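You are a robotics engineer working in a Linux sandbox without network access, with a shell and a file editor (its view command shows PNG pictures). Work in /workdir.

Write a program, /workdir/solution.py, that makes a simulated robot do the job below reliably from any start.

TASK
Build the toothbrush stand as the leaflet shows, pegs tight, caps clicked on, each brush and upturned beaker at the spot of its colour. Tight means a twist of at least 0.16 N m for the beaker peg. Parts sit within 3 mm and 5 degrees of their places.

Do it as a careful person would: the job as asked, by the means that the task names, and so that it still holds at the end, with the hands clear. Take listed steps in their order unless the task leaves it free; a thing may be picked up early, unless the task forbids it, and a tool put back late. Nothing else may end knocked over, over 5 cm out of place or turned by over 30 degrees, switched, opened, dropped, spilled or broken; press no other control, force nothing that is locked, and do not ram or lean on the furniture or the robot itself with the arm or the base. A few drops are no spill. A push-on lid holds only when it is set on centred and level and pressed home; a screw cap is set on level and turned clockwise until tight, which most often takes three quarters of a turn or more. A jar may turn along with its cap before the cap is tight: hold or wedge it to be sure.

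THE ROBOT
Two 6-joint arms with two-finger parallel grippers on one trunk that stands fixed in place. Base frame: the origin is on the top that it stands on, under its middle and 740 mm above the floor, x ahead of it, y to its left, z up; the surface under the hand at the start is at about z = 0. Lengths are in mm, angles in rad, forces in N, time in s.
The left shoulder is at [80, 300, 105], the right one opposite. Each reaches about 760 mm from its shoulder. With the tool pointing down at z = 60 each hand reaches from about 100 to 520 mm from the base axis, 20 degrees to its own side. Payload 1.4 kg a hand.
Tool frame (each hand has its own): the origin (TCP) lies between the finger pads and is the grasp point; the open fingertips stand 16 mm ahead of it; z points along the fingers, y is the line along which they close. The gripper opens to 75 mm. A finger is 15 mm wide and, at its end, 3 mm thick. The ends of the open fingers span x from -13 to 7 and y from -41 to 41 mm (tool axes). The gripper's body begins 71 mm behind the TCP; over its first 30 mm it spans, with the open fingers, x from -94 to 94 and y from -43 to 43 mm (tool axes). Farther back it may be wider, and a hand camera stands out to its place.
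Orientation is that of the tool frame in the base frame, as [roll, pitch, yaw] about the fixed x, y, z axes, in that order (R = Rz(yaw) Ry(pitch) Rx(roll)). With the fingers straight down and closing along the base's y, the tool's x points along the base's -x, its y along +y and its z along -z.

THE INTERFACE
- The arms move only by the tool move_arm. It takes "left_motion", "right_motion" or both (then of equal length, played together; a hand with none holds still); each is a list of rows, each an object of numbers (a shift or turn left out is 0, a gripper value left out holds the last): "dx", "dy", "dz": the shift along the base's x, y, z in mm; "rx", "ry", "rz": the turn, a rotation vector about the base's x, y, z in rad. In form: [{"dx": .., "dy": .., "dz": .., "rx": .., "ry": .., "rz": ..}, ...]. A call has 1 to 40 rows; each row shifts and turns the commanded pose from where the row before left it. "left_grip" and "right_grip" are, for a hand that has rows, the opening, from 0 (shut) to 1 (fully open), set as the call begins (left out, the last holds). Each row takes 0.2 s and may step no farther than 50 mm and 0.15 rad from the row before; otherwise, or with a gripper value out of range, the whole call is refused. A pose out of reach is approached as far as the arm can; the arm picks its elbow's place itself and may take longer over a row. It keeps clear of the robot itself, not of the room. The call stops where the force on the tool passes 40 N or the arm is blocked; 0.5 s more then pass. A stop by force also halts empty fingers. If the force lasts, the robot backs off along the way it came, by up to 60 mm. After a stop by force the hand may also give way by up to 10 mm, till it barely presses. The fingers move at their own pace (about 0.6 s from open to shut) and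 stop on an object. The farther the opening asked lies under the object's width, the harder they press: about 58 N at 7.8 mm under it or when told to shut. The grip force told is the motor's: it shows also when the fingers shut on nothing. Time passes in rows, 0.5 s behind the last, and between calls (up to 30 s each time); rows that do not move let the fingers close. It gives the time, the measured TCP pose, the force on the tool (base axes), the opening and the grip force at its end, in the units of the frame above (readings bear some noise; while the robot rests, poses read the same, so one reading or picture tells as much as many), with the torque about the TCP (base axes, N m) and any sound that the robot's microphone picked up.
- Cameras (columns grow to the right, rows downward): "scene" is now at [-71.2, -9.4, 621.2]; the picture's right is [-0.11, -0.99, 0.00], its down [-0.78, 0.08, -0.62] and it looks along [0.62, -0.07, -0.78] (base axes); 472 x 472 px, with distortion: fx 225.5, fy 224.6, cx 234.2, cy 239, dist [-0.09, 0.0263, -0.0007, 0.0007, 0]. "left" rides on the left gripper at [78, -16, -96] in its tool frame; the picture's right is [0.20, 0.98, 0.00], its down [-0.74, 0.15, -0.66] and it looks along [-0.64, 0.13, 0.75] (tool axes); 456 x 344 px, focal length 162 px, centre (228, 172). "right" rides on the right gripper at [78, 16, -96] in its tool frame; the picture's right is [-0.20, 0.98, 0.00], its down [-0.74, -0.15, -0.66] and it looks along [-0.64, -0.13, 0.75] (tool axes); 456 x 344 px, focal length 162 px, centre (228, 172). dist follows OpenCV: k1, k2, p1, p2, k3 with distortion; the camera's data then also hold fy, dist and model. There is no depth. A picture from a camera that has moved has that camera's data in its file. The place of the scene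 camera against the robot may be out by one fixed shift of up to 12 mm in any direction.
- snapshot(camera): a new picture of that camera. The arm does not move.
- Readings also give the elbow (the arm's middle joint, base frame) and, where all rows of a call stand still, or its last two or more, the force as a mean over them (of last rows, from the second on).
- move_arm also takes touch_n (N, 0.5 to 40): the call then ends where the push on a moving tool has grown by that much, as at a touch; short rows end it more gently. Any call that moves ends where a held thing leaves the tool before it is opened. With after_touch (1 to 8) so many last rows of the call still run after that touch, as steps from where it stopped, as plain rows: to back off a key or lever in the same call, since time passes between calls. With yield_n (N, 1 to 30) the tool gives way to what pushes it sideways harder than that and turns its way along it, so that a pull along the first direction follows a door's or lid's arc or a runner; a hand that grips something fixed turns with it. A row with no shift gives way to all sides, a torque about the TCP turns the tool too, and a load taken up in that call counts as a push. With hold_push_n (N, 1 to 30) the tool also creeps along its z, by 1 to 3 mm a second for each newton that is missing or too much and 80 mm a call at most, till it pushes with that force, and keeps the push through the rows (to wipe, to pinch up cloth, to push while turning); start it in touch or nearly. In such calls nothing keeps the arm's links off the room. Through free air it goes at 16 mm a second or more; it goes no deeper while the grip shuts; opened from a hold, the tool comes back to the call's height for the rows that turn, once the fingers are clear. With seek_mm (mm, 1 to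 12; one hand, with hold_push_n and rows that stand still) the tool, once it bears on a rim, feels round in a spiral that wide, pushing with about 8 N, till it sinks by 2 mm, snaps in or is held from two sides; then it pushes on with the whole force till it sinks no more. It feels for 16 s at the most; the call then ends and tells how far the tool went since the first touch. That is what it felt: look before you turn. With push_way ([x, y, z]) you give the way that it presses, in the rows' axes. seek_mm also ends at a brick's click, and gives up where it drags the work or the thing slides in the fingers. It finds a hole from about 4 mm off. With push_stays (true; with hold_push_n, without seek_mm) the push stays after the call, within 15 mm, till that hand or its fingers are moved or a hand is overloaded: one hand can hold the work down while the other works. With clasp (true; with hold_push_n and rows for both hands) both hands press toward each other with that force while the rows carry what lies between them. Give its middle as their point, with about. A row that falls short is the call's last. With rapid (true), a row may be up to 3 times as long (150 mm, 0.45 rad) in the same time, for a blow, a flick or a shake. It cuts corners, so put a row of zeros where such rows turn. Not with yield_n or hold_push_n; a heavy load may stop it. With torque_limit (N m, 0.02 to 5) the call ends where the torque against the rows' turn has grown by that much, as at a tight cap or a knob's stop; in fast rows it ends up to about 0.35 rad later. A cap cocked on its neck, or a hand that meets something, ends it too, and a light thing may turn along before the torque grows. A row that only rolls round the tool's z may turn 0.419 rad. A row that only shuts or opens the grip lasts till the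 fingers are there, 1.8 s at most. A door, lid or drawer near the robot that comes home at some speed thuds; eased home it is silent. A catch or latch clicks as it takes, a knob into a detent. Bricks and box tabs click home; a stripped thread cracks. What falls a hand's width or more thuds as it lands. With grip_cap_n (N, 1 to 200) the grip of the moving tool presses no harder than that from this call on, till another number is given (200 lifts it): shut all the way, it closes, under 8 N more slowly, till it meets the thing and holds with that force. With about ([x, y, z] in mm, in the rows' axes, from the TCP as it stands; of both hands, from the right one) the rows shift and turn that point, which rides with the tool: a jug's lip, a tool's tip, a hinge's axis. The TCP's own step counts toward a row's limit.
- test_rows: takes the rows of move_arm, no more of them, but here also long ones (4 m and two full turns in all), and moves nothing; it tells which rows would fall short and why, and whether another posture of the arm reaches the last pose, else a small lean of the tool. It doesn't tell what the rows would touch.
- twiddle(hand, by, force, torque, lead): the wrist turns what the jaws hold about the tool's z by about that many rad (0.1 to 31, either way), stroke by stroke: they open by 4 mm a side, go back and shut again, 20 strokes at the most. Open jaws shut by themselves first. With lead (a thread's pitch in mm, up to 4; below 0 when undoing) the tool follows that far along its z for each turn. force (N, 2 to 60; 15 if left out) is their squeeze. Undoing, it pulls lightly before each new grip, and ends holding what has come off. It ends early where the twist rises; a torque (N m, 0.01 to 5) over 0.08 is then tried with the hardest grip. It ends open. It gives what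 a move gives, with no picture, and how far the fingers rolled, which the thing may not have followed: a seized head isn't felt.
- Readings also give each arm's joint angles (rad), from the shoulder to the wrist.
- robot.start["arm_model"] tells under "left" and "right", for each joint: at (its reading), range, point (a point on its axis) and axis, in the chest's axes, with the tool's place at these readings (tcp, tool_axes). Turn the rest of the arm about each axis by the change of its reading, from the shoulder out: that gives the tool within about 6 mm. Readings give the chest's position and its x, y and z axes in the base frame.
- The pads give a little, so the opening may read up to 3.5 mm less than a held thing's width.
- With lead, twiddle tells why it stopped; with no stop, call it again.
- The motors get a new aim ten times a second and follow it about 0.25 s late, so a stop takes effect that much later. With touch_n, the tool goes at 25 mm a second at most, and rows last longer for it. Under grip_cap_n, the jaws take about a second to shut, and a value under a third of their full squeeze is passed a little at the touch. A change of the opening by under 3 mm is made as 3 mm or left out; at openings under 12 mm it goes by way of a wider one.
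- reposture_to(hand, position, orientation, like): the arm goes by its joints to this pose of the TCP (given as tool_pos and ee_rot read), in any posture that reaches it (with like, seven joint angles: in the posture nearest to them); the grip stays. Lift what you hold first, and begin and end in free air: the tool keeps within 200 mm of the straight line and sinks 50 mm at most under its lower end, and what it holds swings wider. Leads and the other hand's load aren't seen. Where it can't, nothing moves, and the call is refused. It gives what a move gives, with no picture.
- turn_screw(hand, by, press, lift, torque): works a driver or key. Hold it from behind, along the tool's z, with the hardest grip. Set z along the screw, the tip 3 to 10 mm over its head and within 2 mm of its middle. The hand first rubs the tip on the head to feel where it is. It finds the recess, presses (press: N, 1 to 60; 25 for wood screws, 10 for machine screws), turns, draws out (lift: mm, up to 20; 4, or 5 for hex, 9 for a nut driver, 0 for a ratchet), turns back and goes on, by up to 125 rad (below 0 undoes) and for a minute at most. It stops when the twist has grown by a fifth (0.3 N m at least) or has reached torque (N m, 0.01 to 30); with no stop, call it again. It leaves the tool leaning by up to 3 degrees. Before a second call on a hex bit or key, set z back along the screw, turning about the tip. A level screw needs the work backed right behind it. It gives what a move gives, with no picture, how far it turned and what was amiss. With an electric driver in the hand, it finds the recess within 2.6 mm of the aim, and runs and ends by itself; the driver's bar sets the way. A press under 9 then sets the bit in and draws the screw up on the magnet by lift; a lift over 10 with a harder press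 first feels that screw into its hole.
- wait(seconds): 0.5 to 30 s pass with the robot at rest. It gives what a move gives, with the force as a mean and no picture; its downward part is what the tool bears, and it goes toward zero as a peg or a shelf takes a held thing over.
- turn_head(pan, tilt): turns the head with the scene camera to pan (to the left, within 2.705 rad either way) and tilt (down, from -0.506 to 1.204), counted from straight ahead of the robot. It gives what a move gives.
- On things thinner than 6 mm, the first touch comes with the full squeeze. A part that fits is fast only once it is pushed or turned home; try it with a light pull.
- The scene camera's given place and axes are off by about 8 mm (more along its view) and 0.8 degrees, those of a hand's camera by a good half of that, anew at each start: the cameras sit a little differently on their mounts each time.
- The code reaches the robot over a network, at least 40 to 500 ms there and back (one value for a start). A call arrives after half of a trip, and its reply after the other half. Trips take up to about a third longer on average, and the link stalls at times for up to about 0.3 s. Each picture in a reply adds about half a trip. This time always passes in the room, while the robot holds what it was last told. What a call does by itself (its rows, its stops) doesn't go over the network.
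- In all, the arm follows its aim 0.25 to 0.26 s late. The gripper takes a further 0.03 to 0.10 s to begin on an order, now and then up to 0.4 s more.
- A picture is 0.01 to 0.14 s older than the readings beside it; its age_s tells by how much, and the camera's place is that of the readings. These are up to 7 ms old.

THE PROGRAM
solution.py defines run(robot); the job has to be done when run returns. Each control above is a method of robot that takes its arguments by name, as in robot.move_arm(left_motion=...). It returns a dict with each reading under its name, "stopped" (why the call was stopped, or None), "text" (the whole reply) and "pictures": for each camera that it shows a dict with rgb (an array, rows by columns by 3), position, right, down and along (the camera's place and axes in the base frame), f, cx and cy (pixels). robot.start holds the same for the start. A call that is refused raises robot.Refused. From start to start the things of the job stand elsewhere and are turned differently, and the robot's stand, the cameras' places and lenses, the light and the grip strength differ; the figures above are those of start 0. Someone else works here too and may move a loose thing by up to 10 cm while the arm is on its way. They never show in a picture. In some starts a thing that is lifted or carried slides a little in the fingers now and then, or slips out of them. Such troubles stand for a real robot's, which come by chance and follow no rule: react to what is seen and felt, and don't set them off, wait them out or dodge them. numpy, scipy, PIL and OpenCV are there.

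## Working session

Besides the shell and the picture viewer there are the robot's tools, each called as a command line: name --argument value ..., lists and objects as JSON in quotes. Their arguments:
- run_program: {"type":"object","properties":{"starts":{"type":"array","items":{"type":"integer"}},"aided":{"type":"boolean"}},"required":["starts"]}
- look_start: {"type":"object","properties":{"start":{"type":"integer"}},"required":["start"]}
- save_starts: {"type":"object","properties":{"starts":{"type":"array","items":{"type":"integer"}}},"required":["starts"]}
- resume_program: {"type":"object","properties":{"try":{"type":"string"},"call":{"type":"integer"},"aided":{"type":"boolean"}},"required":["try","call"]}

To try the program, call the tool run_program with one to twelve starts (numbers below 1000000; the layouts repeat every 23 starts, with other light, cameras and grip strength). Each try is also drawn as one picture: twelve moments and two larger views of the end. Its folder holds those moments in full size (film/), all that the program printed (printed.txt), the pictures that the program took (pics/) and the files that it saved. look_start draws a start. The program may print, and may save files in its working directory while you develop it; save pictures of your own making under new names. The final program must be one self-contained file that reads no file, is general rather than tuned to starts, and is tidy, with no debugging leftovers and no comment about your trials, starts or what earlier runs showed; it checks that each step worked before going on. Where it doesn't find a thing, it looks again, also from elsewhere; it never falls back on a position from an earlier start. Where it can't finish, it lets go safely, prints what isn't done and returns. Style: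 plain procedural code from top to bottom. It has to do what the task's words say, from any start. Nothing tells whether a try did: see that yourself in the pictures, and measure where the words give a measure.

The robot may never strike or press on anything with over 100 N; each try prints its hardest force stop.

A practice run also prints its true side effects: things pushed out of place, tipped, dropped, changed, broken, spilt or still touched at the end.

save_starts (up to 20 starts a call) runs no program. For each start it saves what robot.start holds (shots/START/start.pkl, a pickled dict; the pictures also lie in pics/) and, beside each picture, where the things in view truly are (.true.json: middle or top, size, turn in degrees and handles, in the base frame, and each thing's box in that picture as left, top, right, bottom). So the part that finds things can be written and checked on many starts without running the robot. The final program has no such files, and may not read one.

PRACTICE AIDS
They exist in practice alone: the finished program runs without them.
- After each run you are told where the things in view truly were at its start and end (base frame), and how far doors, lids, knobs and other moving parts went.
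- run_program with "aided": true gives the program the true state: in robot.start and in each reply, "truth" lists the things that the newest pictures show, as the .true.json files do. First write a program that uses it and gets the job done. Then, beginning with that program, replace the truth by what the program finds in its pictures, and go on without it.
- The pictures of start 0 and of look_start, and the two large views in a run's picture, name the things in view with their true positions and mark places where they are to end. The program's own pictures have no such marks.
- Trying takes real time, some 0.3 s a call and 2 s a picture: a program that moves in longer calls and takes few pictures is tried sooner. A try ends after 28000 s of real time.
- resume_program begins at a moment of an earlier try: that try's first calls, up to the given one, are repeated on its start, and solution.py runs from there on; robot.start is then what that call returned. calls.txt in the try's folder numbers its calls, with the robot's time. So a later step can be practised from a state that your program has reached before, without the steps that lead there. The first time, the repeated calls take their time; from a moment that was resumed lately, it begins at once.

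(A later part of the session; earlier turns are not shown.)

```bash
cd /workdir; cat src/g_plan.py src/h_move.py
```

```text
# ---------------------------------------------------------------- keeping clear

LEVERS = np.array([400, 400, 350, 230, 170, 110])
SIGHT = 40.0
PADDING = {"pedestal": 20, "mast": 5}
NOTHING = np.zeros((0, 4))


def other_arm(arm):
    return next(other for other in world.arms if other is not arm)


def distances(points, thing):
    """How far points are at least from a thing."""
    local = (points - thing.pose[:3, 3]) @ thing.pose[:3, :3]
    return np.min([(local @ solid.normals.T - solid.offsets).max(1) for solid in thing.solids if solid.role != "mark"], 0)


def obstacles():
    """The things that stand about, and the room over a fixture whose parts have not all been seen yet."""
    things = [thing for thing in world.things + world.fixed if thing.pose is not None and not thing.holder]
    for name, (holder, holes, depth) in FIXTURES.items():
        fixture = named(holder)[0]
        if fixture.pose is not None and any(thing.pose is None and not thing.handled for thing in named(name)):
            height = depth + KINDS[name].points[:, 2].max()
            things.append(Bag(name="room", pose=fixture.pose, solids=[box(0, 0, 0, height, 2 * holes[-1] + 30, 40)]))
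    return things


def load_of(arm):
    """Small balls along the edges of the held thing."""
    return np.pad(carry(arm.held.pose, arm.held.points), ((0, 0), (0, 1)), constant_values=2) if arm.held else NOTHING


def clearance(arm, joints, gap, load=NOTHING, ignoring=None, beside=None):
    """The least distance of the arm and its load from everything else, up to SIGHT.

    Large parts count as padded, and the wrist has to stay ahead of the shoulder's axis. The other arm is taken to be
    at rest, unless its joints are given as beside.
    """
    joints, other = np.asarray(joints), other_arm(arm)
    centres, radii = robot_balls(arm, joints, np.r_[hand_balls(arm, gap), load])
    radii[:len(LINK_BALLS + HAND_BALLS + CAMERA_BALLS)] += 4
    points, sizes = centres.reshape(-1, 3), np.tile(radii, len(joints))
    beyond_wrist = np.tile(np.arange(len(radii)) >= len(LINK_BALLS), len(joints))
    floor = 130 * any(thing.pose is None for thing in world.things)
    room = np.minimum(points[:, 2] - sizes - floor * beyond_wrist, SIGHT)
    for thing in obstacles():
        if thing is ignoring:
            continue
        corners = carry(thing.pose, np.concatenate([solid.corners for solid in thing.solids]))
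        near = np.flatnonzero(points[:, 2] - sizes < corners[:, 2].max() + SIGHT)
        for axis in (X, Y):
            near = near[np.abs(points[near, axis] - (corners[:, axis].max() + corners[:, axis].min()) / 2)
                        < np.ptp(corners[:, axis]) / 2 + sizes[near] + SIGHT]
        if thing is arm.pedestal:
            near = near[beyond_wrist[near]]
        padding = PADDING.get(thing.name, 0) * (sizes[near] > 10)
        room[near] = np.minimum(room[near], distances(points[near], thing) - sizes[near] - padding)
    far_centres, far_radii = robot_balls(other, other.rest if beside is None else beside,
                                         np.r_[hand_balls(other, FULL_GAP), load_of(other)])
    near = np.flatnonzero(((points > far_centres.min(0) - 150) & (points < far_centres.max(0) + 150)).all(1))
    if len(near):
        room[near] = np.minimum(room[near], (cdist(points[near], far_centres) - far_radii).min(1) - sizes[near] - 10)
    room, hand = room.reshape(len(joints), -1), slice(len(LINK_BALLS), None)
    for k in range(5):
        room[:, hand] = np.minimum(room[:, hand], norm(centres[:, hand] - centres[:, k:k + 1], axis=2) - radii[hand] - radii[k])
    outreach = np.sin(np.cumsum(joints[:, 1:4], 1) - [0, CRANK, 0]) @ [UPPER_ARM, FOREARM, WRIST]
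    return np.minimum(room.min(1), outreach - 30)


def travel(one, other):
    return norm((one - other) * LEVERS, axis=-1)


def route(arm, goal, gap):
    """Joint waypoints from where the arm is to the goal, or None: the shortest clear way through random postures."""
    ends, load, beside = np.array([arm.joints, goal]), load_of(arm), other_arm(arm).joints
    at_ends = clearance(arm, ends, gap, load, beside=beside)

    def clear(joints):
        needed = np.minimum(margin, (at_ends - 1.5 + 0.2 * np.maximum(travel(joints[:, None], ends) - 10, 0)).min(1))
        return clearance(arm, joints, gap, load, beside=beside) >= needed

    for count, spread, margin in ((0, 0, 20), (150, 0.15, 20), (300, 0.3, 20), (400, 0.5, 20), (400, 0.15, 12), (500, 0.8, 12),
                                  (500, 0.3, 7)):
        nodes = ends[0] + np.clip(RANDOM.uniform(-0.3, 1.3, (count, 1)), 0, 1) * (ends[1] - ends[0])
        nodes = np.clip(nodes + spread * (RANDOM.normal(size=(count, 6)) * [0.7, 0.7, 0.7, 1, 1, 1.5] - [0, 0.5, 0.5, 0, 0, 0]),
                        LOWEST, HIGHEST)
        nodes = np.r_[ends, nodes[clear(nodes)]] if count else ends
        costs, checked = travel(nodes[:, None], nodes) + 40, set()
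        for _ in range(120):
            before = dijkstra(costs, indices=1, return_predecessors=True)[1]
            if before[0] < 0:
                break
            way = [0]
            while way[-1] != 1:
                way.append(before[way[-1]])
            for a, b in zip(way, way[1:]):
                if (a, b) not in checked and not clear(np.linspace(nodes[a], nodes[b], 2 + int(costs[a, b] / 14))).all():
                    costs[a, b] = costs[b, a] = 0
                    break
                checked.add((a, b))
            else:
                return nodes[way]
    return None


# ---------------------------------------------------------------- moving

class Setback(Exception):
    """A step did not go as it should."""


class NoWay(Setback):
    """A posture cannot be reached; nothing has moved."""


def pose_in(reply, side):
    return pose_of(Rotation.from_euler("xyz", reply[side + "_ee_rot"]).as_matrix(), np.array(reply[side + "_tool_pos"]))


def note_joints(arm, reading):
    """The motors' readings run ahead of the links by the backlash, on the side that they pull to."""
    joints = reading - BACKLASH * np.clip(2 * (arm.aim - reading) / FRICTION, -1, 1)
    let_wander(arm, norm(joints - arm.joints))
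    arm.joints = joints


def note(arm, reply):
    arm.reply, arm.gap = reply, reply[arm.side + "_finger_gap"]
    tool = pose_in(reply, arm.side)
    if reply["stopped"]:
        arm.command = tool
    arm.aim = solve(arm.shoulder, arm.command)
    note_joints(arm, solve(arm.shoulder, tool))
    arm.clicked |= "snap" in reply["text"] or "click" in reply["text"]
    for cap in named("cap") if "pop" in reply["text"] else []:
        cap.place = None


def check_grip(arm):
    """Notices when a held thing has left the fingers."""
    thing = arm.held
    if thing and arm.reply["stopped"]:
        note(arm, world.robot.wait(seconds=1))
    if thing and arm.gap < arm.move.width - 6:
        arm.held = thing.holder = None
        lose(thing, tool_now(arm)[:3, 3])
        raise Setback("the %s slipped out of the fingers" % thing.name)


def take_command(arm):
    """Makes the commanded pose a known one again, after a call that shifted it by itself."""
    arm.command = chain(arm.shoulder, np.clip(arm.joints + arm.lag.mean(0), LOWEST, HIGHEST))[6]
    try:
        note(arm, world.robot.reposture_to(hand=arm.side, position=arm.command[:3, 3].tolist(),
                                           orientation=Rotation.from_matrix(arm.command[:3, :3]).as_euler("xyz").tolist()))
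    except world.robot.Refused:
        note(arm, world.robot.wait(seconds=0.5))


def send(arm, aims, gap=None, **options):
    """Commands joint angles, one row each unless it is too long. True if the call ran to its end."""
    rows = []
    for pose in chain(arm.shoulder, np.clip(aims, LOWEST - 0.058, HIGHEST + 0.058))[6]:
        last = rows[-1][1] if rows else arm.command
        step = np.r_[pose[:3, 3] - last[:3, 3], untwist(pose @ inv(last))[3:]]
        count = 1 + int(max(norm(step[:3]) / 49, norm(step[3:]) / 0.148))
        for k in range(1, count + 1):
            reached = pose_of(twist(step * k / count)[:3, :3] @ last[:3, :3], last[:3, 3] + step[:3] * k / count)
            rows.append((dict(zip(("dx", "dy", "dz", "rx", "ry", "rz"), (step / count).tolist())), reached))
    if gap is not None:
        options[arm.side + "_grip"] = float(np.clip(gap / FULL_GAP, 0, 1))
    for first in range(0, len(rows), 40):
        options[arm.side + "_motion"] = [row for row, _ in rows[first:first + 40]]
        arm.command = rows[first:first + 40][-1][1]
        reply = world.robot.move_arm(**options)
        note(arm, reply)
        if "out of reach" in reply["text"]:
            take_command(arm)
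        check_grip(arm)
        if reply["stopped"] or "out of reach" in reply["text"]:
            return False
    return True


def glide(arm, path, gap=None, free=True, **options):
    """Follows joint angles, each joint aimed ahead by what friction holds it back. In free air that lag is learnt."""
    start, aims, aim, anchor = arm.joints, [], arm.aim, arm.joints
    ways = np.zeros(6)
    for joints in path:
        moving = np.abs(joints - anchor) * LEVERS > np.where(np.sign(joints - anchor) == ways, 0, 0.6)
        ways = np.where(moving, np.sign(joints - anchor), ways)
        anchor = np.where(moving, joints, anchor)
        aim = np.where(moving, joints + np.where(ways > 0, arm.lag[1], arm.lag[0]), aim)
        aims.append(aim)
    done = send(arm, aims + aims[-1:] * 2, gap, **options)
    if done and free:
        for side, way in enumerate((-1, 1)):
            slid = (ways == way) & (way * (arm.joints - start) > 0.004)
            lag = way * np.clip(way * (arm.aim - arm.joints), 0, 3 * FRICTION)
            arm.lag[side] += 0.4 * slid * (lag - arm.lag[side])
    print("      glide", ((arm.joints - path[-1]) * 1e3).round(1), ((arm.aim - arm.joints) * 1e3).round(1), ways, ((path[-1] - start) * 1e3).round(), weights(arm.joints).round(1), file=GLIDES)  # dev
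    return done


def drive(arm, goal, gap=None):
    """Takes the arm round all known things to a posture."""
    way = route(arm, goal, arm.gap if gap is None else gap)
    if way is None:
        raise NoWay("no clear way for the %s arm" % arm.side)
    arm.parked = False
    legs = [a + (b - a) * np.sin(np.linspace(0, PI / 2, 4 + int(travel(a, b) / 45))[1:, None]) ** 2 for a, b in zip(way, way[1:])]
    if not glide(arm, np.concatenate(legs), gap):
        raise Setback("the %s arm was stopped on its way" % arm.side)


def park(arm):
    if not arm.parked:
        drive(arm, arm.rest)
        arm.parked, arm.watching = True, False


def go(arm, goal, gap=None):
    """Drives to a posture once the other arm has made way."""
    if arm.watching:
        park(arm)
    park(other_arm(arm))
    drive(arm, goal, gap)


def reach(arm, tool):
    joints = joints_for(arm, tool)
    if np.isnan(joints).any():
        raise NoWay("out of the %s arm's reach" % arm.side)
    return joints


def between(start, goal, shares):
    """Poses on the straight way from one pose to another."""
    steps = np.array(shares)[:, None] * np.r_[goal[:3, 3] - start[:3, 3], untwist(goal @ inv(start))[3:]]
    return pose_of(twist(steps)[:, :3, :3] @ start[:3, :3], start[:3, 3] + steps[:, :3])


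def slide(arm, goal, pace=6.0, gap=None, **options):
    """Moves the tool in a straight line, by about pace mm a row."""
    way = untwist(inv(tool_now(arm)) @ goal)
    count = 1 + int(max(norm(way[:3]), 150 * norm(way[3:])) / pace)
    return glide(arm, reach(arm, between(tool_now(arm), goal, np.arange(1, count + 1) / count)), gap, **options)


def back_off(arm, distance):
    """Draws the tool back along itself, as far as the arm reaches."""
    path = joints_for(arm, tool_now(arm) @ shift(z=-np.linspace(0, distance, 2 + int(distance / 6))[1:]), 0.058, 0.4)
    if not np.isnan(path).all():
        glide(arm, path[~np.isnan(path[:, 0])])


def levers(arm, joints, point):
    """How a point that rides on the tool moves with each joint."""
    frames = true_frames(arm, joints)
    return np.array([np.cross(frames[k][:3, AXES[k]], point - frames[k][:3, 3]) for k in range(6)])


def swoop(arm, tool, point, beyond):
    """Comes down through a pose of the tool from just above it, with care for one point.

    Creeping joints stick and jump, so four of them get there first, all from one side, and only two do the descent.
    """
    joints, up = reach(arm, tool), np.zeros(6)
    up[2:4] = np.linalg.lstsq(levers(arm, joints, point)[2:4].T, [0, 0, 1], rcond=0.12)[0]
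    aside = -0.01 * (up == 0)
    path = [joints + share * aside + height * up for share, height in ((1, 7), (1, 7), (0.5, 6))]
    glide(arm, path + [joints + height * up for height in np.linspace(5, -beyond, int(3 + beyond / 2))], free=False)


def rub(arm, path, point, force):
    """Follows joint angles while bearing down with a force at a point."""
    glide(arm, [joints + levers(arm, joints, point) @ [0, 0, -force] / STIFFNESS for joints in path], free=False)


def press(arm, pose, force, rows=6):
    """Aims so that the held thing, once at a pose, bears there with a force. A tremor keeps the joints from sticking."""
    joints = reach(arm, pose @ inv(arm.held.pose))
    aim = joints + arm.lag.mean(0) + levers(arm, joints, pose[:3, 3]) @ force / STIFFNESS
    size = (arm.lag[1] - arm.lag[0]) / 2 + [1, 0.5, 0.5, 2, 2, 1] / LEVERS
    waves = np.sin(RANDOM.uniform(0, 2 * PI, 6) + np.arange(rows)[:, None] * RANDOM.uniform(1.3, 2.2, 6))
    send(arm, np.r_[aim + size * waves, [aim]])
```

```bash
cd /workdir; cat src/i_survey.py src/j_grasp.py
```

```text
# ---------------------------------------------------------------- looking round

def middle_of(thing, pose=None):
    return carry(thing.pose if pose is None else pose, thing.points.mean(0))


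def find(thing, view, near=None, least=0):
    """Looks for a thing in a picture: in the holes that it may be in, else on the table."""
    for support, pose, joint in thing.haunts if view.arm else []:
        if support.pose is not None and try_guesses(thing, view, [support.pose @ pose], least, support):
            thing.joint = joint
            return True
    if thing.name in FIXTURES and not thing.handled:
        name, holes, depth = FIXTURES[thing.name]
        fixture, foot = named(name)[0], named("foot")[0]
        if fixture.pose is None or not view.arm or norm(fixture.pose[:3, 3] - eye_of(view)[0][:3, 3]) > 420:
            return False
        taken = [other.pose[:2, 3] for other in named(thing.name) if other.pose is not None]
        poses = [pose_of(foot.pose[:3, :3], carry(fixture.pose, [x, 0, depth])) for x in holes]
        poses = [pose for pose in poses if all(norm(pose[:2, 3] - at) > 15 for at in taken)]
        return try_guesses(thing, view, poses, least, fixture)
    poses = guesses(thing, view, unexplained(view, stage(view)), thing.kind.rests[:None if thing.handled else 1])
    poses = [pose for pose in poses if near is None or norm(carry(pose, thing.points.mean(0)) - near) < 140]
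    return try_guesses(thing, view, [pose for pose in poses if thing.name != "leaflet" or pose[:2, Y] @ pose[:2, 3] > 0], least)


def lose(thing, near):
    """Takes a thing off the map; the search for it begins near a point."""
    if thing.support:
        thing.haunts = [(thing.support, inv(thing.support.pose) @ thing.pose, thing.joint)]
    thing.pose, thing.place, thing.joint, thing.stops = None, None, JOINTS["table"], []
    thing.handled, thing.engaged = True, False
    world.unseen, world.interest = table_points(), near


def find_again(thing, view, least):
    """A thing that shows badly may have been moved; it stays where it is on the map unless it shows better close by."""
    group = [(part, part.pose) for part in [thing] + riders(thing)]
    for part, _ in group:
        part.pose = None
    before = group[0][1]
    found = find(thing, view, carry(before, thing.points.mean(0)), least)
    for part, pose in group[found:]:
        part.pose = pose
        if found:
            pose = thing.pose @ inv(before) @ pose
            believe(part, pose, doubt_of(pose, 0.8, 0.3, 0.01, 0.03), thing)
    if found: print("moved", thing.name, carry(before, thing.points.mean(0)).round(), middle_of(thing).round())  # dev
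    return found


def read_spots(view):
    """Adds up how much each spot on the foot looks like each paint."""
    seen = carry(expected(named("foot")[0], view)[0], SPOTS)
    pixels, scenery = pixels_of(view, seen), stage(view)
    free = (first_hits(scenery.things, seen)[0] > 0.99) & ~behind_arms(scenery, seen) \
        & (pixels > 3).all(1) & (pixels < np.array(view.rgb.shape[1::-1]) - 4).all(1)
    world.spots = world.spots + np.array([lookup(likeness(view, paint), pixels[None])[0] * free for paint in SPOT_PAINTS])


def study(view, first=()):
    """Learns what a picture has to tell: tracks the known things and looks for the missing ones."""
    eye, seen = eye_of(view)[0][:3, 3], {}
    known = [thing for thing in world.things if thing.pose is not None and not thing.holder and not any(thing is t for t in first)]
    for thing in list(first) + sorted(known, key=lambda thing: (thing.name != "foot", norm(middle_of(thing) - eye))):
        if thing.name == "foot" or any(thing is t for t in first):
            seen[id(thing)] = track(thing, view, 0.8)
        elif not view.arm or norm(middle_of(thing) - eye) < 520:
            seen[id(thing)] = track(thing, view)
    if seen.get(id(named("foot")[0])):
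        read_spots(view)
    missing = [thing for thing in world.things if thing.pose is None]
    for thing in missing:
        seen[id(thing)] = find(thing, view)
    if missing:
        pixels = pixels_of(view, carry(inv(eye_of(view)[0]), world.unseen))
        bare = cv2.erode(np.pad(likeness(view, "table")[2:-2, 2:-2], 2), np.ones((5, 5)))
        world.unseen = world.unseen[(lookup(bare, pixels[None])[0] < 0.4) | (norm(world.unseen - eye, axis=1) > 1000)] \
            if len(world.unseen) else world.unseen
    print("  look", view.arm.side if view.arm else "scene", " ".join("%s%s%s" % (t.name[:4], "" if seen[id(t)] else "!", "%d/%d" % (t.sighting.quality * 10, t.sighting.surprise) if t.sighting else "") for t in world.things if seen.get(id(t)) is not None and t.pose is not None))  # dev
    return [seen[id(thing)] for thing in first]


def snap(camera):
    return view_of(camera, world.robot.snapshot(camera=camera)["pictures"][camera])


def lookouts(arm, targets, distance):
    """Clear postures from which the hand's camera sees one of the targets, ahead of the fingers."""
    count = 500
    targets = np.array(targets)[RANDOM.integers(len(targets), size=count)]
    outward = np.arctan2(*(targets - arm.shoulder[:3, 3]).T[1::-1]) + RANDOM.normal(0, 0.6, count)
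    tools = shift(*targets.T) @ turn(Z, outward) @ turn(Y, PI - RANDOM.uniform(-0.1, 1.0, count)) \
        @ turn(Z, RANDOM.uniform(-1.4, 1.4, count)) @ shift(0, 0, 96 - distance * RANDOM.uniform(0.85, 1.25, count))
    joints = joints_for(arm, tools, 0, 0)
    joints = joints[~np.isnan(joints[:, 0])]
    return joints[clearance(arm, joints, FULL_GAP) > 30] if len(joints) else joints


def in_view(arm, joints, points, beside=None):
    """Which points lie in the free part of the hand camera's picture, unless something or the other arm hides them."""
    to_eye, other = inv(true_frames(arm, joints)[6] @ arm.mount.pose), other_arm(arm)
    centres, radii = robot_balls(other, other.rest if beside is None else beside, hand_balls(other, other.gap))
    x, y, z = carry(to_eye, points).T
    inside = (np.abs(x) < 1.25 * z) & (y > -z) & (y < -0.2 * z) & (z < 480)
    things = [(thing, to_eye @ thing.pose) for thing in world.things + world.fixed if thing.pose is not None and not thing.holder]
    inside[inside] = first_hits(things, np.c_[x, y, z][inside])[0] > 1 - 25 / z[inside]
    return inside & ~behind_arms(Bag(centres=carry(to_eye, centres), radii=radii), np.c_[x, y, z])


def look_from(options):
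    """Takes a picture from the first of some arms' postures that can be reached, and tells which that was."""
    for arm, joints in options[:6]:
        try:
            go(arm, joints)
        except NoWay:
            continue
        study(snap(arm.side))
        return arm
    return None


def look_closely(thing):
    """Looks at a thing from up to two other postures. True once it is seen."""
    outline = carry(thing.pose, thing.points)
    for _ in range(2):
        options = [(arm, joints) for arm in world.arms for joints in lookouts(arm, [middle_of(thing)], 250)[:40]]
        options.sort(key=lambda option: travel(option[1], option[0].joints) / 2000 - in_view(*option, outline).mean())
        thing.sighting = None
        if look_from(options) and convincing(thing.sighting):
            return True
    return False


def calibrate(arm, count):
    """Views the foot from postures as unlike as can be, which shows the arm's errors."""
    foot, done, scale = named("foot")[0], [], np.array([2, 2, 2, 2, 2, 1])
    top = carry(foot.pose, foot.points[foot.points[:, 2] > 10])
    for _ in range(count):
        options = lookouts(arm, carry(foot.pose, [(x, 0, FOOT_TOP) for x in (-90, 0, 90)]), 290)
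        novelty = np.minimum(cdist(options * scale, done).min(1), 1.6) if done else 0
        options = options[np.argsort(travel(options, arm.joints) / 600 - novelty)][:30]
        if look_from([(arm, joints) for joints in options if in_view(arm, joints, top).mean() > 0.55]):
            done.append(arm.joints * scale)


def table_points():
    grid = np.stack(np.meshgrid(np.arange(-300, 800, 30), np.arange(-800, 801, 30), 0), -1).reshape(-1, 3).astype(float)
    return np.array([point for point in grid if over_table(point)])


def likely_places(missing):
    """Points worth a look, with their worth: over a fixture whose parts are missing, else table not yet seen bare."""
    for name, (holder, holes, depth) in FIXTURES.items():
        fixture = named(holder)[0]
        if fixture.pose is not None and any(thing.name == name and not thing.handled for thing in missing):
            heights = depth + np.array([0.4, 1]) * KINDS[name].points[:, 2].max()
            return carry(fixture.pose, [(x, 0, z) for x in holes for z in heights]), np.ones(2 * len(holes))
    known = [thing for thing in world.things + world.fixed if thing.pose is not None and not thing.holder]
    world.unseen = world.unseen[np.min([distances(world.unseen + [0, 0, 5], thing) for thing in known], 0) > 15]
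    if len(world.unseen) < 5:
        world.unseen = table_points()
    return world.unseen, np.exp(-(norm(world.unseen - world.interest, axis=1) / 400) ** 2)


def explore(wanted):
    """Looks round until the wanted things are found."""
    for count in range(17):
        missing = [thing for thing in wanted if thing.pose is None]
        if not missing:
            return
        if count == 16:
            raise Setback("could not find: " + ", ".join(thing.name for thing in missing))
        points, worth = likely_places(missing)
        options = [(arm, joints) for arm in world.arms
                   for joints in lookouts(arm, RANDOM.choice(points, 50, p=worth / worth.sum()), 300)[:40]]
        options.sort(key=lambda option: -worth @ in_view(*option, points)
                     / (1500 + travel(option[1], option[0].joints) + RANDOM.uniform(0, 600)))
        arm = look_from(options)
        if arm:
            world.unseen = world.unseen[~in_view(arm, arm.joints, world.unseen)]
        study(snap("scene"))


def rise(arm):
    """Lifts the hand straight up from where it starts, leaning it outward as far as the wrist needs."""
    tool = tool_now(arm)
    path = joints_for(arm, shift(z=np.linspace(15, max(235 - tool[2, 3], 15), 8)) @ tool, lean=0.9)
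    if not np.isnan(path[0, 0]):
        glide(arm, path[~np.isnan(path[:, 0])], FULL_GAP)
    arm.rest = arm.joints


def choose_rest(arm):
    """A folded posture, swung out of the other arm's way if there is room."""
    swings = np.arange(-1.0, 1.3, 0.1)
    options = np.array([[-arm.sign * swing, -0.45, 1.5, 1.25, 0, 0] for swing in swings])
    arm.rest = options[np.argmax(clearance(arm, options, FULL_GAP) - 8 * np.abs(swings - 0.5))]


def survey():
    pictures, foot = world.robot.start["pictures"], named("foot")[0]
    for arm in world.arms:
        view = view_of(arm.side, pictures[arm.side])
        track(view.hands[arm.side], view)
    view = view_of("scene", pictures["scene"])
    map_table(view)
    world.unseen = table_points()
    study(view)
    for arm in world.arms:
        rise(arm)
    view = snap("scene")
    map_table(view)
    study(view)
    if foot.pose is None:
        raise Setback("could not find the foot")
    back = carry(inv(foot.pose), np.c_[world.table, 0 * world.table[:, 0]])[:, 1].max()
    print("back", back)  # dev
    world.fixed.append(Bag(name="wall", paint=None, holder=None, pose=foot.pose,
                           solids=[box(0, back + 50, 0, 900, 2000, 100), box(0, back - 80, 0, 220, 2000, 160)]))
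    world.interest = foot.pose[:3, 3]
    for arm in world.arms:
        choose_rest(arm)
        go(arm, arm.rest)
        arm.parked = True
    study(snap("scene"))
    for arm in world.arms:
        calibrate(arm, 4)
        study(snap("scene"))
    explore(world.things)
    anchor = foot.pose

    def measure():
        slopes = np.zeros((6, len(world.covariance)))
        slopes[:, foot.slot] = np.diag(10 / MODEL_ERROR)
        return untwist(inv(anchor) @ foot.pose) * 10 / MODEL_ERROR, slopes
    absorb(measure)


# ---------------------------------------------------------------- choosing grasps

def grasps_of(kind):
    """All ways to hold a kind of thing, by hold and tilt, and by the turn about its z."""
    if kind.grasps is None:
        x, z, width, reach, tilt = np.array([hold + (tilt,) for hold in kind.holds for tilt in np.arange(-24, 24) * PI / 24]).T
        poses = turn(Z, np.arange(kind.turns) * 2 * PI / kind.turns) \
            @ (shift(x, 0, z) @ turn(Y, tilt) @ turn(X, PI) @ shift(z=-reach))[:, None]
        points = carry(inv(poses), kind.points)
        ahead, across, depth = np.moveaxis(points, -1, 0)
        cuts = np.array(FINGER_CUTS)[::-1]
        between = (depth < 16) & (ahead < 10) & (ahead > np.interp(depth, cuts[:, 0], cuts[:, 2]) - 2)
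        balls = np.array(HAND_BALLS + CAMERA_BALLS + [(x, -y, z, r) for x, y, z, r in CAMERA_BALLS])
        fits = ((np.abs(across) * between).max(2) < width[:, None] / 2 + 1.5) \
            & ((norm(points[..., None, :] - balls[:, :3], axis=-1) - balls[:, 3]).min((2, 3)) > 4)
        kind.grasps = Bag(poses=poses, tilt=tilt, width=width, back=np.maximum(28 - (depth * between).min(2), 40),
                          cost=np.where(fits, np.abs(x)[:, None] / 100, np.inf))
    return kind.grasps


def assess(arm, thing, pose, joint):
    """The cost of each grasp for taking a thing from a pose or leaving it there."""
    grasps = grasps_of(thing.kind)
    tools = pose @ grasps.poses
    tilt = grasps.tilt[:, None]
    allowed = (tools[..., 2, 2] < -0.2) & (tilt > joint.tilts[0] - 0.01) & (tilt < joint.tilts[1] + 0.01)
    costs = np.where(allowed, grasps.cost + joint.care * np.abs(tilt), np.inf)
    k = np.nonzero(costs < np.inf)
    stations = [shift(z=height) @ tools[k] for height in (0, 8, joint.lift / 2, joint.lift)] \
        + [tools[k] @ shift(z=-share * grasps.back[k]) for share in (0.5, 1)]
    joints = joints_for(arm, np.array(stations), -LEEWAY, np.array([0, 0, 0.03, 0.1, 0.1, 0.2])[:, None])
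    reached = ~np.isnan(joints).any((0, 2))
    strain = 0.3 * joints[0, :, 4] ** 2 + 0.05 * joints[0, :, 5] ** 2 + 8 * np.maximum(0.75 - joints[..., 2].min(0), 0) \
        + 8 * np.maximum(np.abs(joints[..., 4:]).max(0) - HIGHEST[4:] + 0.2, 0).sum(1)
    costs[k] += np.where(reached, 0.5 * (1 + tools[k][:, 2, 2]) + strain, np.inf)
    for width in np.unique(grasps.width[k[0][reached]]):
        some = reached & (grasps.width[k[0]] == width)
        room = clearance(arm, joints[:, some].reshape(-1, 6), width + 2 * SPARE, ignoring=thing).reshape(6, -1)
        costs[k[0][some], k[1][some]] += np.where(room.min(0) > 0.5, (2 / (np.maximum(room, 0) + 1)).sum(0), np.inf)
    return costs


def site(thing, pose, joint, blocked=()):
    """A pose of a thing with the costs of both arms. Grasps that its symmetry makes alike count as their best one.

    On its stud, a peg costs the more the fewer of them there are, as the strokes get short.
    """
    costs = np.array([assess(arm, thing, pose, joint) for arm in world.arms])
    for side, hold, copy in blocked:
        costs[side, max(hold - 1, 0):hold + 2, copy] += 1
        costs[side, hold, copy] += 2
    if joint is JOINTS["peg"]:
        costs += 40 / np.maximum((costs < np.inf).sum(2, keepdims=True), 1)
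    costs = costs.reshape(2, costs.shape[1], thing.kind.symmetry, -1)
    return Bag(pose=pose, joint=joint, costs=costs.min(2), copies=costs.argmin(2))


def stopovers(thing, count):
    """Where a thing could be set down to be gripped anew: at random on bare table, or a brush in the rack."""
    others = [other for other in obstacles() if other is not thing]
    if thing.name == "brush":
        _, holes, depth = FIXTURES["brush"]
        for pose in named("rack")[0].pose @ shift(np.array(holes), 0, depth):
            if all(norm(other.pose[:3, 3] - pose[:3, 3]) > 15 for other in named("brush") if other.pose is not None):
                yield from ((pose @ turn(Z, yaw), JOINTS["rack"]) for yaw in np.arange(8) * PI / 4)
    points = table_points()
    points = points[np.min([distances(points + [0, 0, 5], other) for other in others], 0) > 50]
    nearness = np.exp(-(norm(points - named("foot")[0].pose[:3, 3], axis=1) / 220) ** 2)
    for point in RANDOM.choice(points, count, p=nearness / nearness.sum()):
        rest = thing.kind.rests[RANDOM.integers(len(thing.kind.rests))]
        pose = shift(*point) @ turn(Z, RANDOM.uniform(-PI, PI)) @ shift(*-carry(rest, thing.points).mean(0)[:2]) @ rest
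        outline = carry(pose, thing.points)
        if min(distances(outline, other).min() for other in others) > 25 and all(over_table(p, 60) for p in outline[::10]):
            yield pose, JOINTS["table"]


def plan(thing, place, count):
    """The first move on the cheapest way to a place on the foot, with stopovers unless count is 0; or None."""
    foot = named("foot")[0]
    if thing.engaged and norm(thing.pose[:3, 3] - (foot.pose @ place)[:3, 3]) > 20:
        return None
    sites = [site(thing, thing.pose, thing.joint, thing.missed), site(thing, foot.pose @ place, JOINTS[thing.name])]
    if not all((entry.costs < np.inf).any() for entry in sites):
        return None
    sites += [site(thing, *stop) for stop in thing.stops + (list(stopovers(thing, count)) if count and not thing.engaged else [])]
    table = np.array([entry.costs.ravel() for entry in sites])
    moves = np.array([(row + table).min(1) for row in table]) + 5
    totals, onward = dijkstra(np.where(moves < np.inf, moves, 0), indices=1, return_predecessors=True)
    if totals[0] == np.inf:
        return None
    start, end, later = sites[0], sites[onward[0]], onward[onward[0]]
    k = np.unravel_index((start.costs + end.costs).argmin(), start.costs.shape)
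    grasps, period = grasps_of(thing.kind), start.costs.shape[2]
    which, turns = (k[1], start.copies[k] * period + k[2]), end.copies[k] - start.copies[k]
    support = foot if end is sites[1] else named("rack")[0] if end.joint is JOINTS["rack"] else None
    goal = end.pose @ turn(Z, turns * 2 * PI / thing.kind.symmetry)
    return Bag(thing=thing, arm=world.arms[k[0]], key=(k[0],) + which, grasp=grasps.poses[which], back=grasps.back[which],
               width=grasps.width[k[1]], opening=grasps.width[k[1]] + 2 * SPARE, tilt=grasps.tilt[k[1]],
               support=support, goal=inv(support.pose) @ goal if support else goal, joint=end.joint,
               place=place if end is sites[1] else None, cost=totals[0], retries=0,
               stops=[(sites[later].pose, sites[later].joint)] if later > 1 else [])


def choose(tasks):
    """The best next move for any of some things with their places."""
    for count in (0, 60, 150, 300):
        moves = []
        for thing, place in tasks:
            moves += filter(None, [plan(thing, place, count)])
            if moves and count:
                break
        if moves:
            return min(moves, key=lambda move: move.cost)
    raise Setback("no way to take the %s to its place" % tasks[0][0].name)
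```

```bash
cd /workdir; sed -n 1,260p src/k_steps.py
```

```text
# ---------------------------------------------------------------- taking and setting down

def look(arm, *first):
    """Looks with the hand, and before that with the other one if it keeps watch. Tells what the better picture shows."""
    helper = other_arm(arm)
    watched = study(snap(helper.side), first) if helper.watching else [None] * len(first)
    return [other or own for other, own in zip(watched, study(snap(arm.side), first))]


def set_gap(arm, gap, **options):
    send(arm, [arm.aim], gap, **options)


def relax(arm):
    """Aims the joints at where they are, so that the hand presses on nothing."""
    send(arm, [arm.joints + arm.lag.mean(0)])


def approach(move):
    """Brings the open fingers round a thing, looking at it twice on the way."""
    thing, arm = move.thing, move.arm
    planned = thing.pose @ move.grasp
    go(arm, reach(arm, planned @ shift(z=-move.back)), move.opening)
    for back in (move.back, 12):
        if back < move.back:
            slide(arm, thing.pose @ move.grasp @ shift(z=-back))
        loosen(thing, 0.15 * play_of(thing))
        if look(arm, thing)[0] is False and back == move.back:
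            lose(thing, middle_of(thing))
            raise Setback("the %s is not where it was" % thing.name)
        miss = untwist(inv(planned) @ thing.pose @ move.grasp)
        if norm(miss[:3]) > 8 or norm(miss[3:]) > 0.15:
            back_off(arm, move.back - back)
            raise Setback("the %s lies elsewhere than thought" % thing.name)
    goal, lead = thing.pose @ move.grasp, np.zeros(3)
    for attempt in range(4):
        if attempt:
            slide(arm, shift(*lead) @ goal @ shift(z=-12))
        slide(arm, shift(*lead) @ goal, 4)
        miss = untwist(inv(tool_now(arm)) @ goal)
        print("    reach", miss[:3].round(1))  # dev
        if norm(miss[:3] / [2.5, 3.5, 3]) < 1:
            break
        lead += 0.4 * goal[:3, :3] @ np.clip(miss[:3], -6, 6)
    return miss


def pick(move):
    thing, arm = move.thing, move.arm
    thing.missed.append(move.key)
    reached = norm(approach(move)[:3]) < 6
    if reached:
        set_gap(arm, 0, grip_cap_n=thing.kind.squeeze)
    print("    gap", arm.gap, arm.reply[arm.side + "_grasp_force"])  # dev
    if not reached or not -4.5 < arm.gap - move.width < 3:
        set_gap(arm, move.opening)
        back_off(arm, move.back)
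        raise Setback("the fingers did not close on the %s" % thing.name)
    move.origin = Bag(goal=thing.pose, joint=thing.joint, support=thing.support)
    if thing.support:
        move.origin.goal = inv(thing.support.pose) @ thing.pose
    thing.haunts = [(end.support, end.goal, end.joint) for end in (move.origin, move) if end.support]
    pose = twist(untwist(inv(tool_now(arm)) @ thing.pose @ move.grasp) * [1, 0, 1, 0, 1, 0]) @ inv(move.grasp)
    believe(thing, pose, adjoint(inv(pose)) * [0.8, 0.4, 0.8, 0.008, 0.008, 0.008])
    arm.held, arm.move, thing.holder, thing.handled = thing, move, arm, True
    if not thing.engaged:
        slide(arm, shift(z=thing.joint.lift) @ tool_now(arm))
        check_held(arm)


def check_held(arm, slack=0.02):
    thing = arm.held
    loosen(thing, slack * play_of(thing))
    look(arm, thing)
    print("    held", untwist(thing.pose @ arm.move.grasp).round(3), arm.gap)  # dev


def hand_over(arm):
    """Counts the held thing as resting where it is now; if that is at its goal, then upright and at the goal's height."""
    move, thing, joint = arm.move, arm.held, arm.move.joint
    pose, goal = tool_now(arm) @ thing.pose, goal_of(move)
    if np.abs(misses(arm)).max() < 5:
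        pose = pose_of(goal[:3, :3], np.r_[middle_of(thing, pose)[:2] - middle_of(thing, goal)[:2], 0] + goal[:3, 3])
        root = doubt_of(pose, 1 + joint.play[0], 0.7, 0.008 + joint.play[1], 0.02 + joint.play[2], thing.points.mean(0))
    else:
        root = doubt_of(pose, 4, 4, 0.05, 0.05)
    arm.held = thing.holder = None
    believe(thing, pose, root, move.support)
    thing.joint, thing.stops = joint, move.stops


def let_go(arm):
    relax(arm)
    if arm.held:
        hand_over(arm)
    set_gap(arm, arm.move.opening)
    back_off(arm, arm.move.back)


# ---------------------------------------------------------------- fitting things into their places

def goal_of(move):
    return move.support.pose @ move.goal if move.support else move.goal


def tool_for(arm, height):
    """The tool's pose that has the held thing at a height over its goal."""
    return shift(z=height) @ goal_of(arm.move) @ inv(arm.held.pose)


def misses(arm):
    """Where the held thing's ends are, counted from where the goal has them."""
    ends = arm.move.joint.ends
    return carry(tool_now(arm) @ arm.held.pose, ends) - carry(goal_of(arm.move), ends)


def height(arm):
    return misses(arm)[:, 2].max()


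def bring(arm, lift):
    """Carries the held thing to a height over its goal, which may have been moved meanwhile."""
    for _ in range(4):
        go(arm, reach(arm, tool_for(arm, lift)))
        check_held(arm)
        if np.abs(misses(arm) - [0, 0, lift]).max() < 12:
            return
    raise Setback("could not bring the %s over its place" % arm.held.name)


def keep_watch(arm):
    """Posts the other hand where its camera sees from the side how the held thing goes in, if there is such a place."""
    helper, goal, lift = other_arm(arm), goal_of(arm.move), arm.move.joint.lift
    tools = np.array([tool_for(arm, height) for height in (lift, lift / 2, 0)] + [tool_for(arm, 0) @ shift(z=-arm.move.back)])
    stations = joints_for(arm, tools, 0.3)
    points = carry(goal, [(0, 0, z) for z in np.linspace(0, lift + 50, 9)])
    options = np.concatenate([lookouts(helper, points[2:-2], distance) for distance in (230, 290)])
    for station in stations[~np.isnan(stations[:, 0])]:
        options = options[clearance(helper, options, FULL_GAP, beside=station) > 20] if len(options) else options

    def worth(joints):
        ray = points[4] - (true_frames(helper, joints)[6] @ helper.mount.pose)[:3, 3]
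        seen = in_view(helper, joints, points, stations[0]).mean() + in_view(helper, joints, points[:5], stations[2]).mean()
        return seen * (0.5 + abs(unit(ray) @ tools[0, :3, Y])) / (300 + norm(ray))

    for joints in sorted(options[:150], key=worth, reverse=True)[:4]:
        try:
            drive(helper, joints)
        except NoWay:
            continue
        helper.watching = True
        print("    watch %d options, worth %.2f" % (len(options), 500 * worth(joints)), (true_frames(helper, joints)[6] @ helper.mount.pose)[:3, 3].round())  # dev
        return


def draw_out(arm, rim):
    if misses(arm)[:, 2].min() < rim - 2:
        press(arm, shift(z=rim + 4) @ goal_of(arm.move), [0, 0, 0], 4)
    slide(arm, tool_for(arm, rim + 7), 4, free=False)


def tip_in(arm, rim):
    """The dish dips a corner into the recess, slides to the end wall, lowers its long edge and slides to the side wall."""
    goal, (length, width, _) = goal_of(arm.move), arm.held.points.max(0)
    for end, side in RANDOM.permutation([(-1, -1), (-1, 1), (1, -1), (1, 1)]):
        corner = shift(length * end, width * side)
        poses = [goal @ shift(-back * end, -aside * side, rim - 3) @ corner @ turn(Y, end * pitch) @ turn(X, -side * 0.12) @ inv(corner)
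                 for back, aside, pitch in ((6, 4, 0.05), (0, 4, 0.05), (0, 4, 0), (0, 0, 0))]
        if not np.isnan(joints_for(arm, np.array(poses) @ inv(arm.held.pose), lean=0)).any():
            break
    slide(arm, shift(z=8) @ poses[0] @ inv(arm.held.pose))
    slide(arm, poses[0] @ inv(arm.held.pose), 2, free=False)
    state(arm, "entry %d %d" % (end, side))  # dev
    for pose, force in zip(poses[1:] + [goal], [(1.2, 0, -1.5), (0.9, 0, -2), (0, 1.6, -2), (0, 0.6, -3)]):
        press(arm, pose, goal[:3, :3] @ (np.array(force) * [end, side, 1]))
        state(arm, "tip")  # dev


def pass_rim(arm, rim):
    """Tries an opening, along a widening spiral, until the held thing goes in.

    Where it lands on something firm, the landing shows how far the arm strays. The pins sway and show nothing.
    """
    move, joint, lead, phase = arm.move, arm.move.joint, np.zeros(3), RANDOM.uniform(0, 2 * PI)
    long, firm = len(joint.ends) > 1, joint is not JOINTS["bridge"] and joint is not JOINTS["cap"]
    depth = 6 if joint.deep else 3.5
    for attempt in range(8 if joint is JOINTS["dish"] else 16):
        if attempt:
            draw_out(arm, rim)
        else:
            slide(arm, tool_for(arm, rim + 6))
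        if long or attempt % 2 == 0:
            check_held(arm)
        stray = carry(turn(Z, phase + 2.4 * attempt), [joint.spiral * np.sqrt(attempt), 0, 0])
        if joint is JOINTS["dish"]:
            tip_in(arm, rim)
        else:
            swoop(arm, shift(*lead + stray) @ tool_for(arm, rim), goal_of(move)[:3, 3] + [0, 0, rim], depth + 2 * joint.deep)
        if long and height(arm) < rim - 0.5:
            check_held(arm, 0.25)
        state(arm, "peck")  # dev
        lead -= 0.6 * firm * np.clip(misses(arm).mean(0) - stray, -3, 3) * [1, 1, 0]
        if rim - depth - 0.5 < height(arm) < (rim - 1.5 if joint is JOINTS["bridge"] else np.inf):
            press(arm, shift(*stray) @ shift(z=rim - depth - 2.5) @ goal_of(move), [0, 0, -1])
            if long and height(arm) < rim - 2:
                check_held(arm, 0.1)
            state(arm, "rub")  # dev
        if height(arm) < rim - depth:
            return
    draw_out(arm, rim)
    raise Setback("the %s does not go in" % arm.held.name)


def set_down(arm):
    slide(arm, tool_for(arm, 8))
    slide(arm, tool_for(arm, -1.5), 2.5, free=False)
    state(arm, "down")  # dev


def centre(arm):
    """Lands a loosely fitting thing, and lands it anew until it is in the middle of its play."""
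    def miss():
        return (tool_now(arm) @ arm.held.pose - goal_of(arm.move))[:3] @ [0, 0, 85, 1] * [1, 1, 0]

    lead = np.zeros(3)
    slide(arm, tool_for(arm, 7))
    check_held(arm)
    for _ in range(6):
        swoop(arm, shift(*lead) @ tool_for(arm, 0), carry(goal_of(arm.move), [0, 0, 85]), 2)
        lead -= 0.5 * np.clip(miss(), -3, 3)
        state(arm, "centre %s" % miss().round(1))  # dev
        check_held(arm)
        state(arm, "      seen %s" % miss().round(1))  # dev
        if norm(miss()) < 1.1 and height(arm) < 2:
            break


def push_home(arm):
    for force in (2, 4, 7):
        press(arm, goal_of(arm.move), [0, 0, -force])
        state(arm, "home")  # dev
        if height(arm) < 1.5:
            break


def click_on(arm):
    for force in (7, 14, 19, 24, 29, 35, 42):
        if not arm.clicked:
            press(arm, goal_of(arm.move), [0, 0, -force], 4)
            state(arm, "click")  # dev
    press(arm, goal_of(arm.move), [0, 0, -2], 3)
    print("clicked", arm.clicked, height(arm).round(1))  # dev
    if not (arm.clicked or arm.held.engaged):
        raise Setback("the cap does not click on")


def round_peg(arm, angles):
    """The postures that have the hand on the peg, turned clockwise by some angles."""
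```

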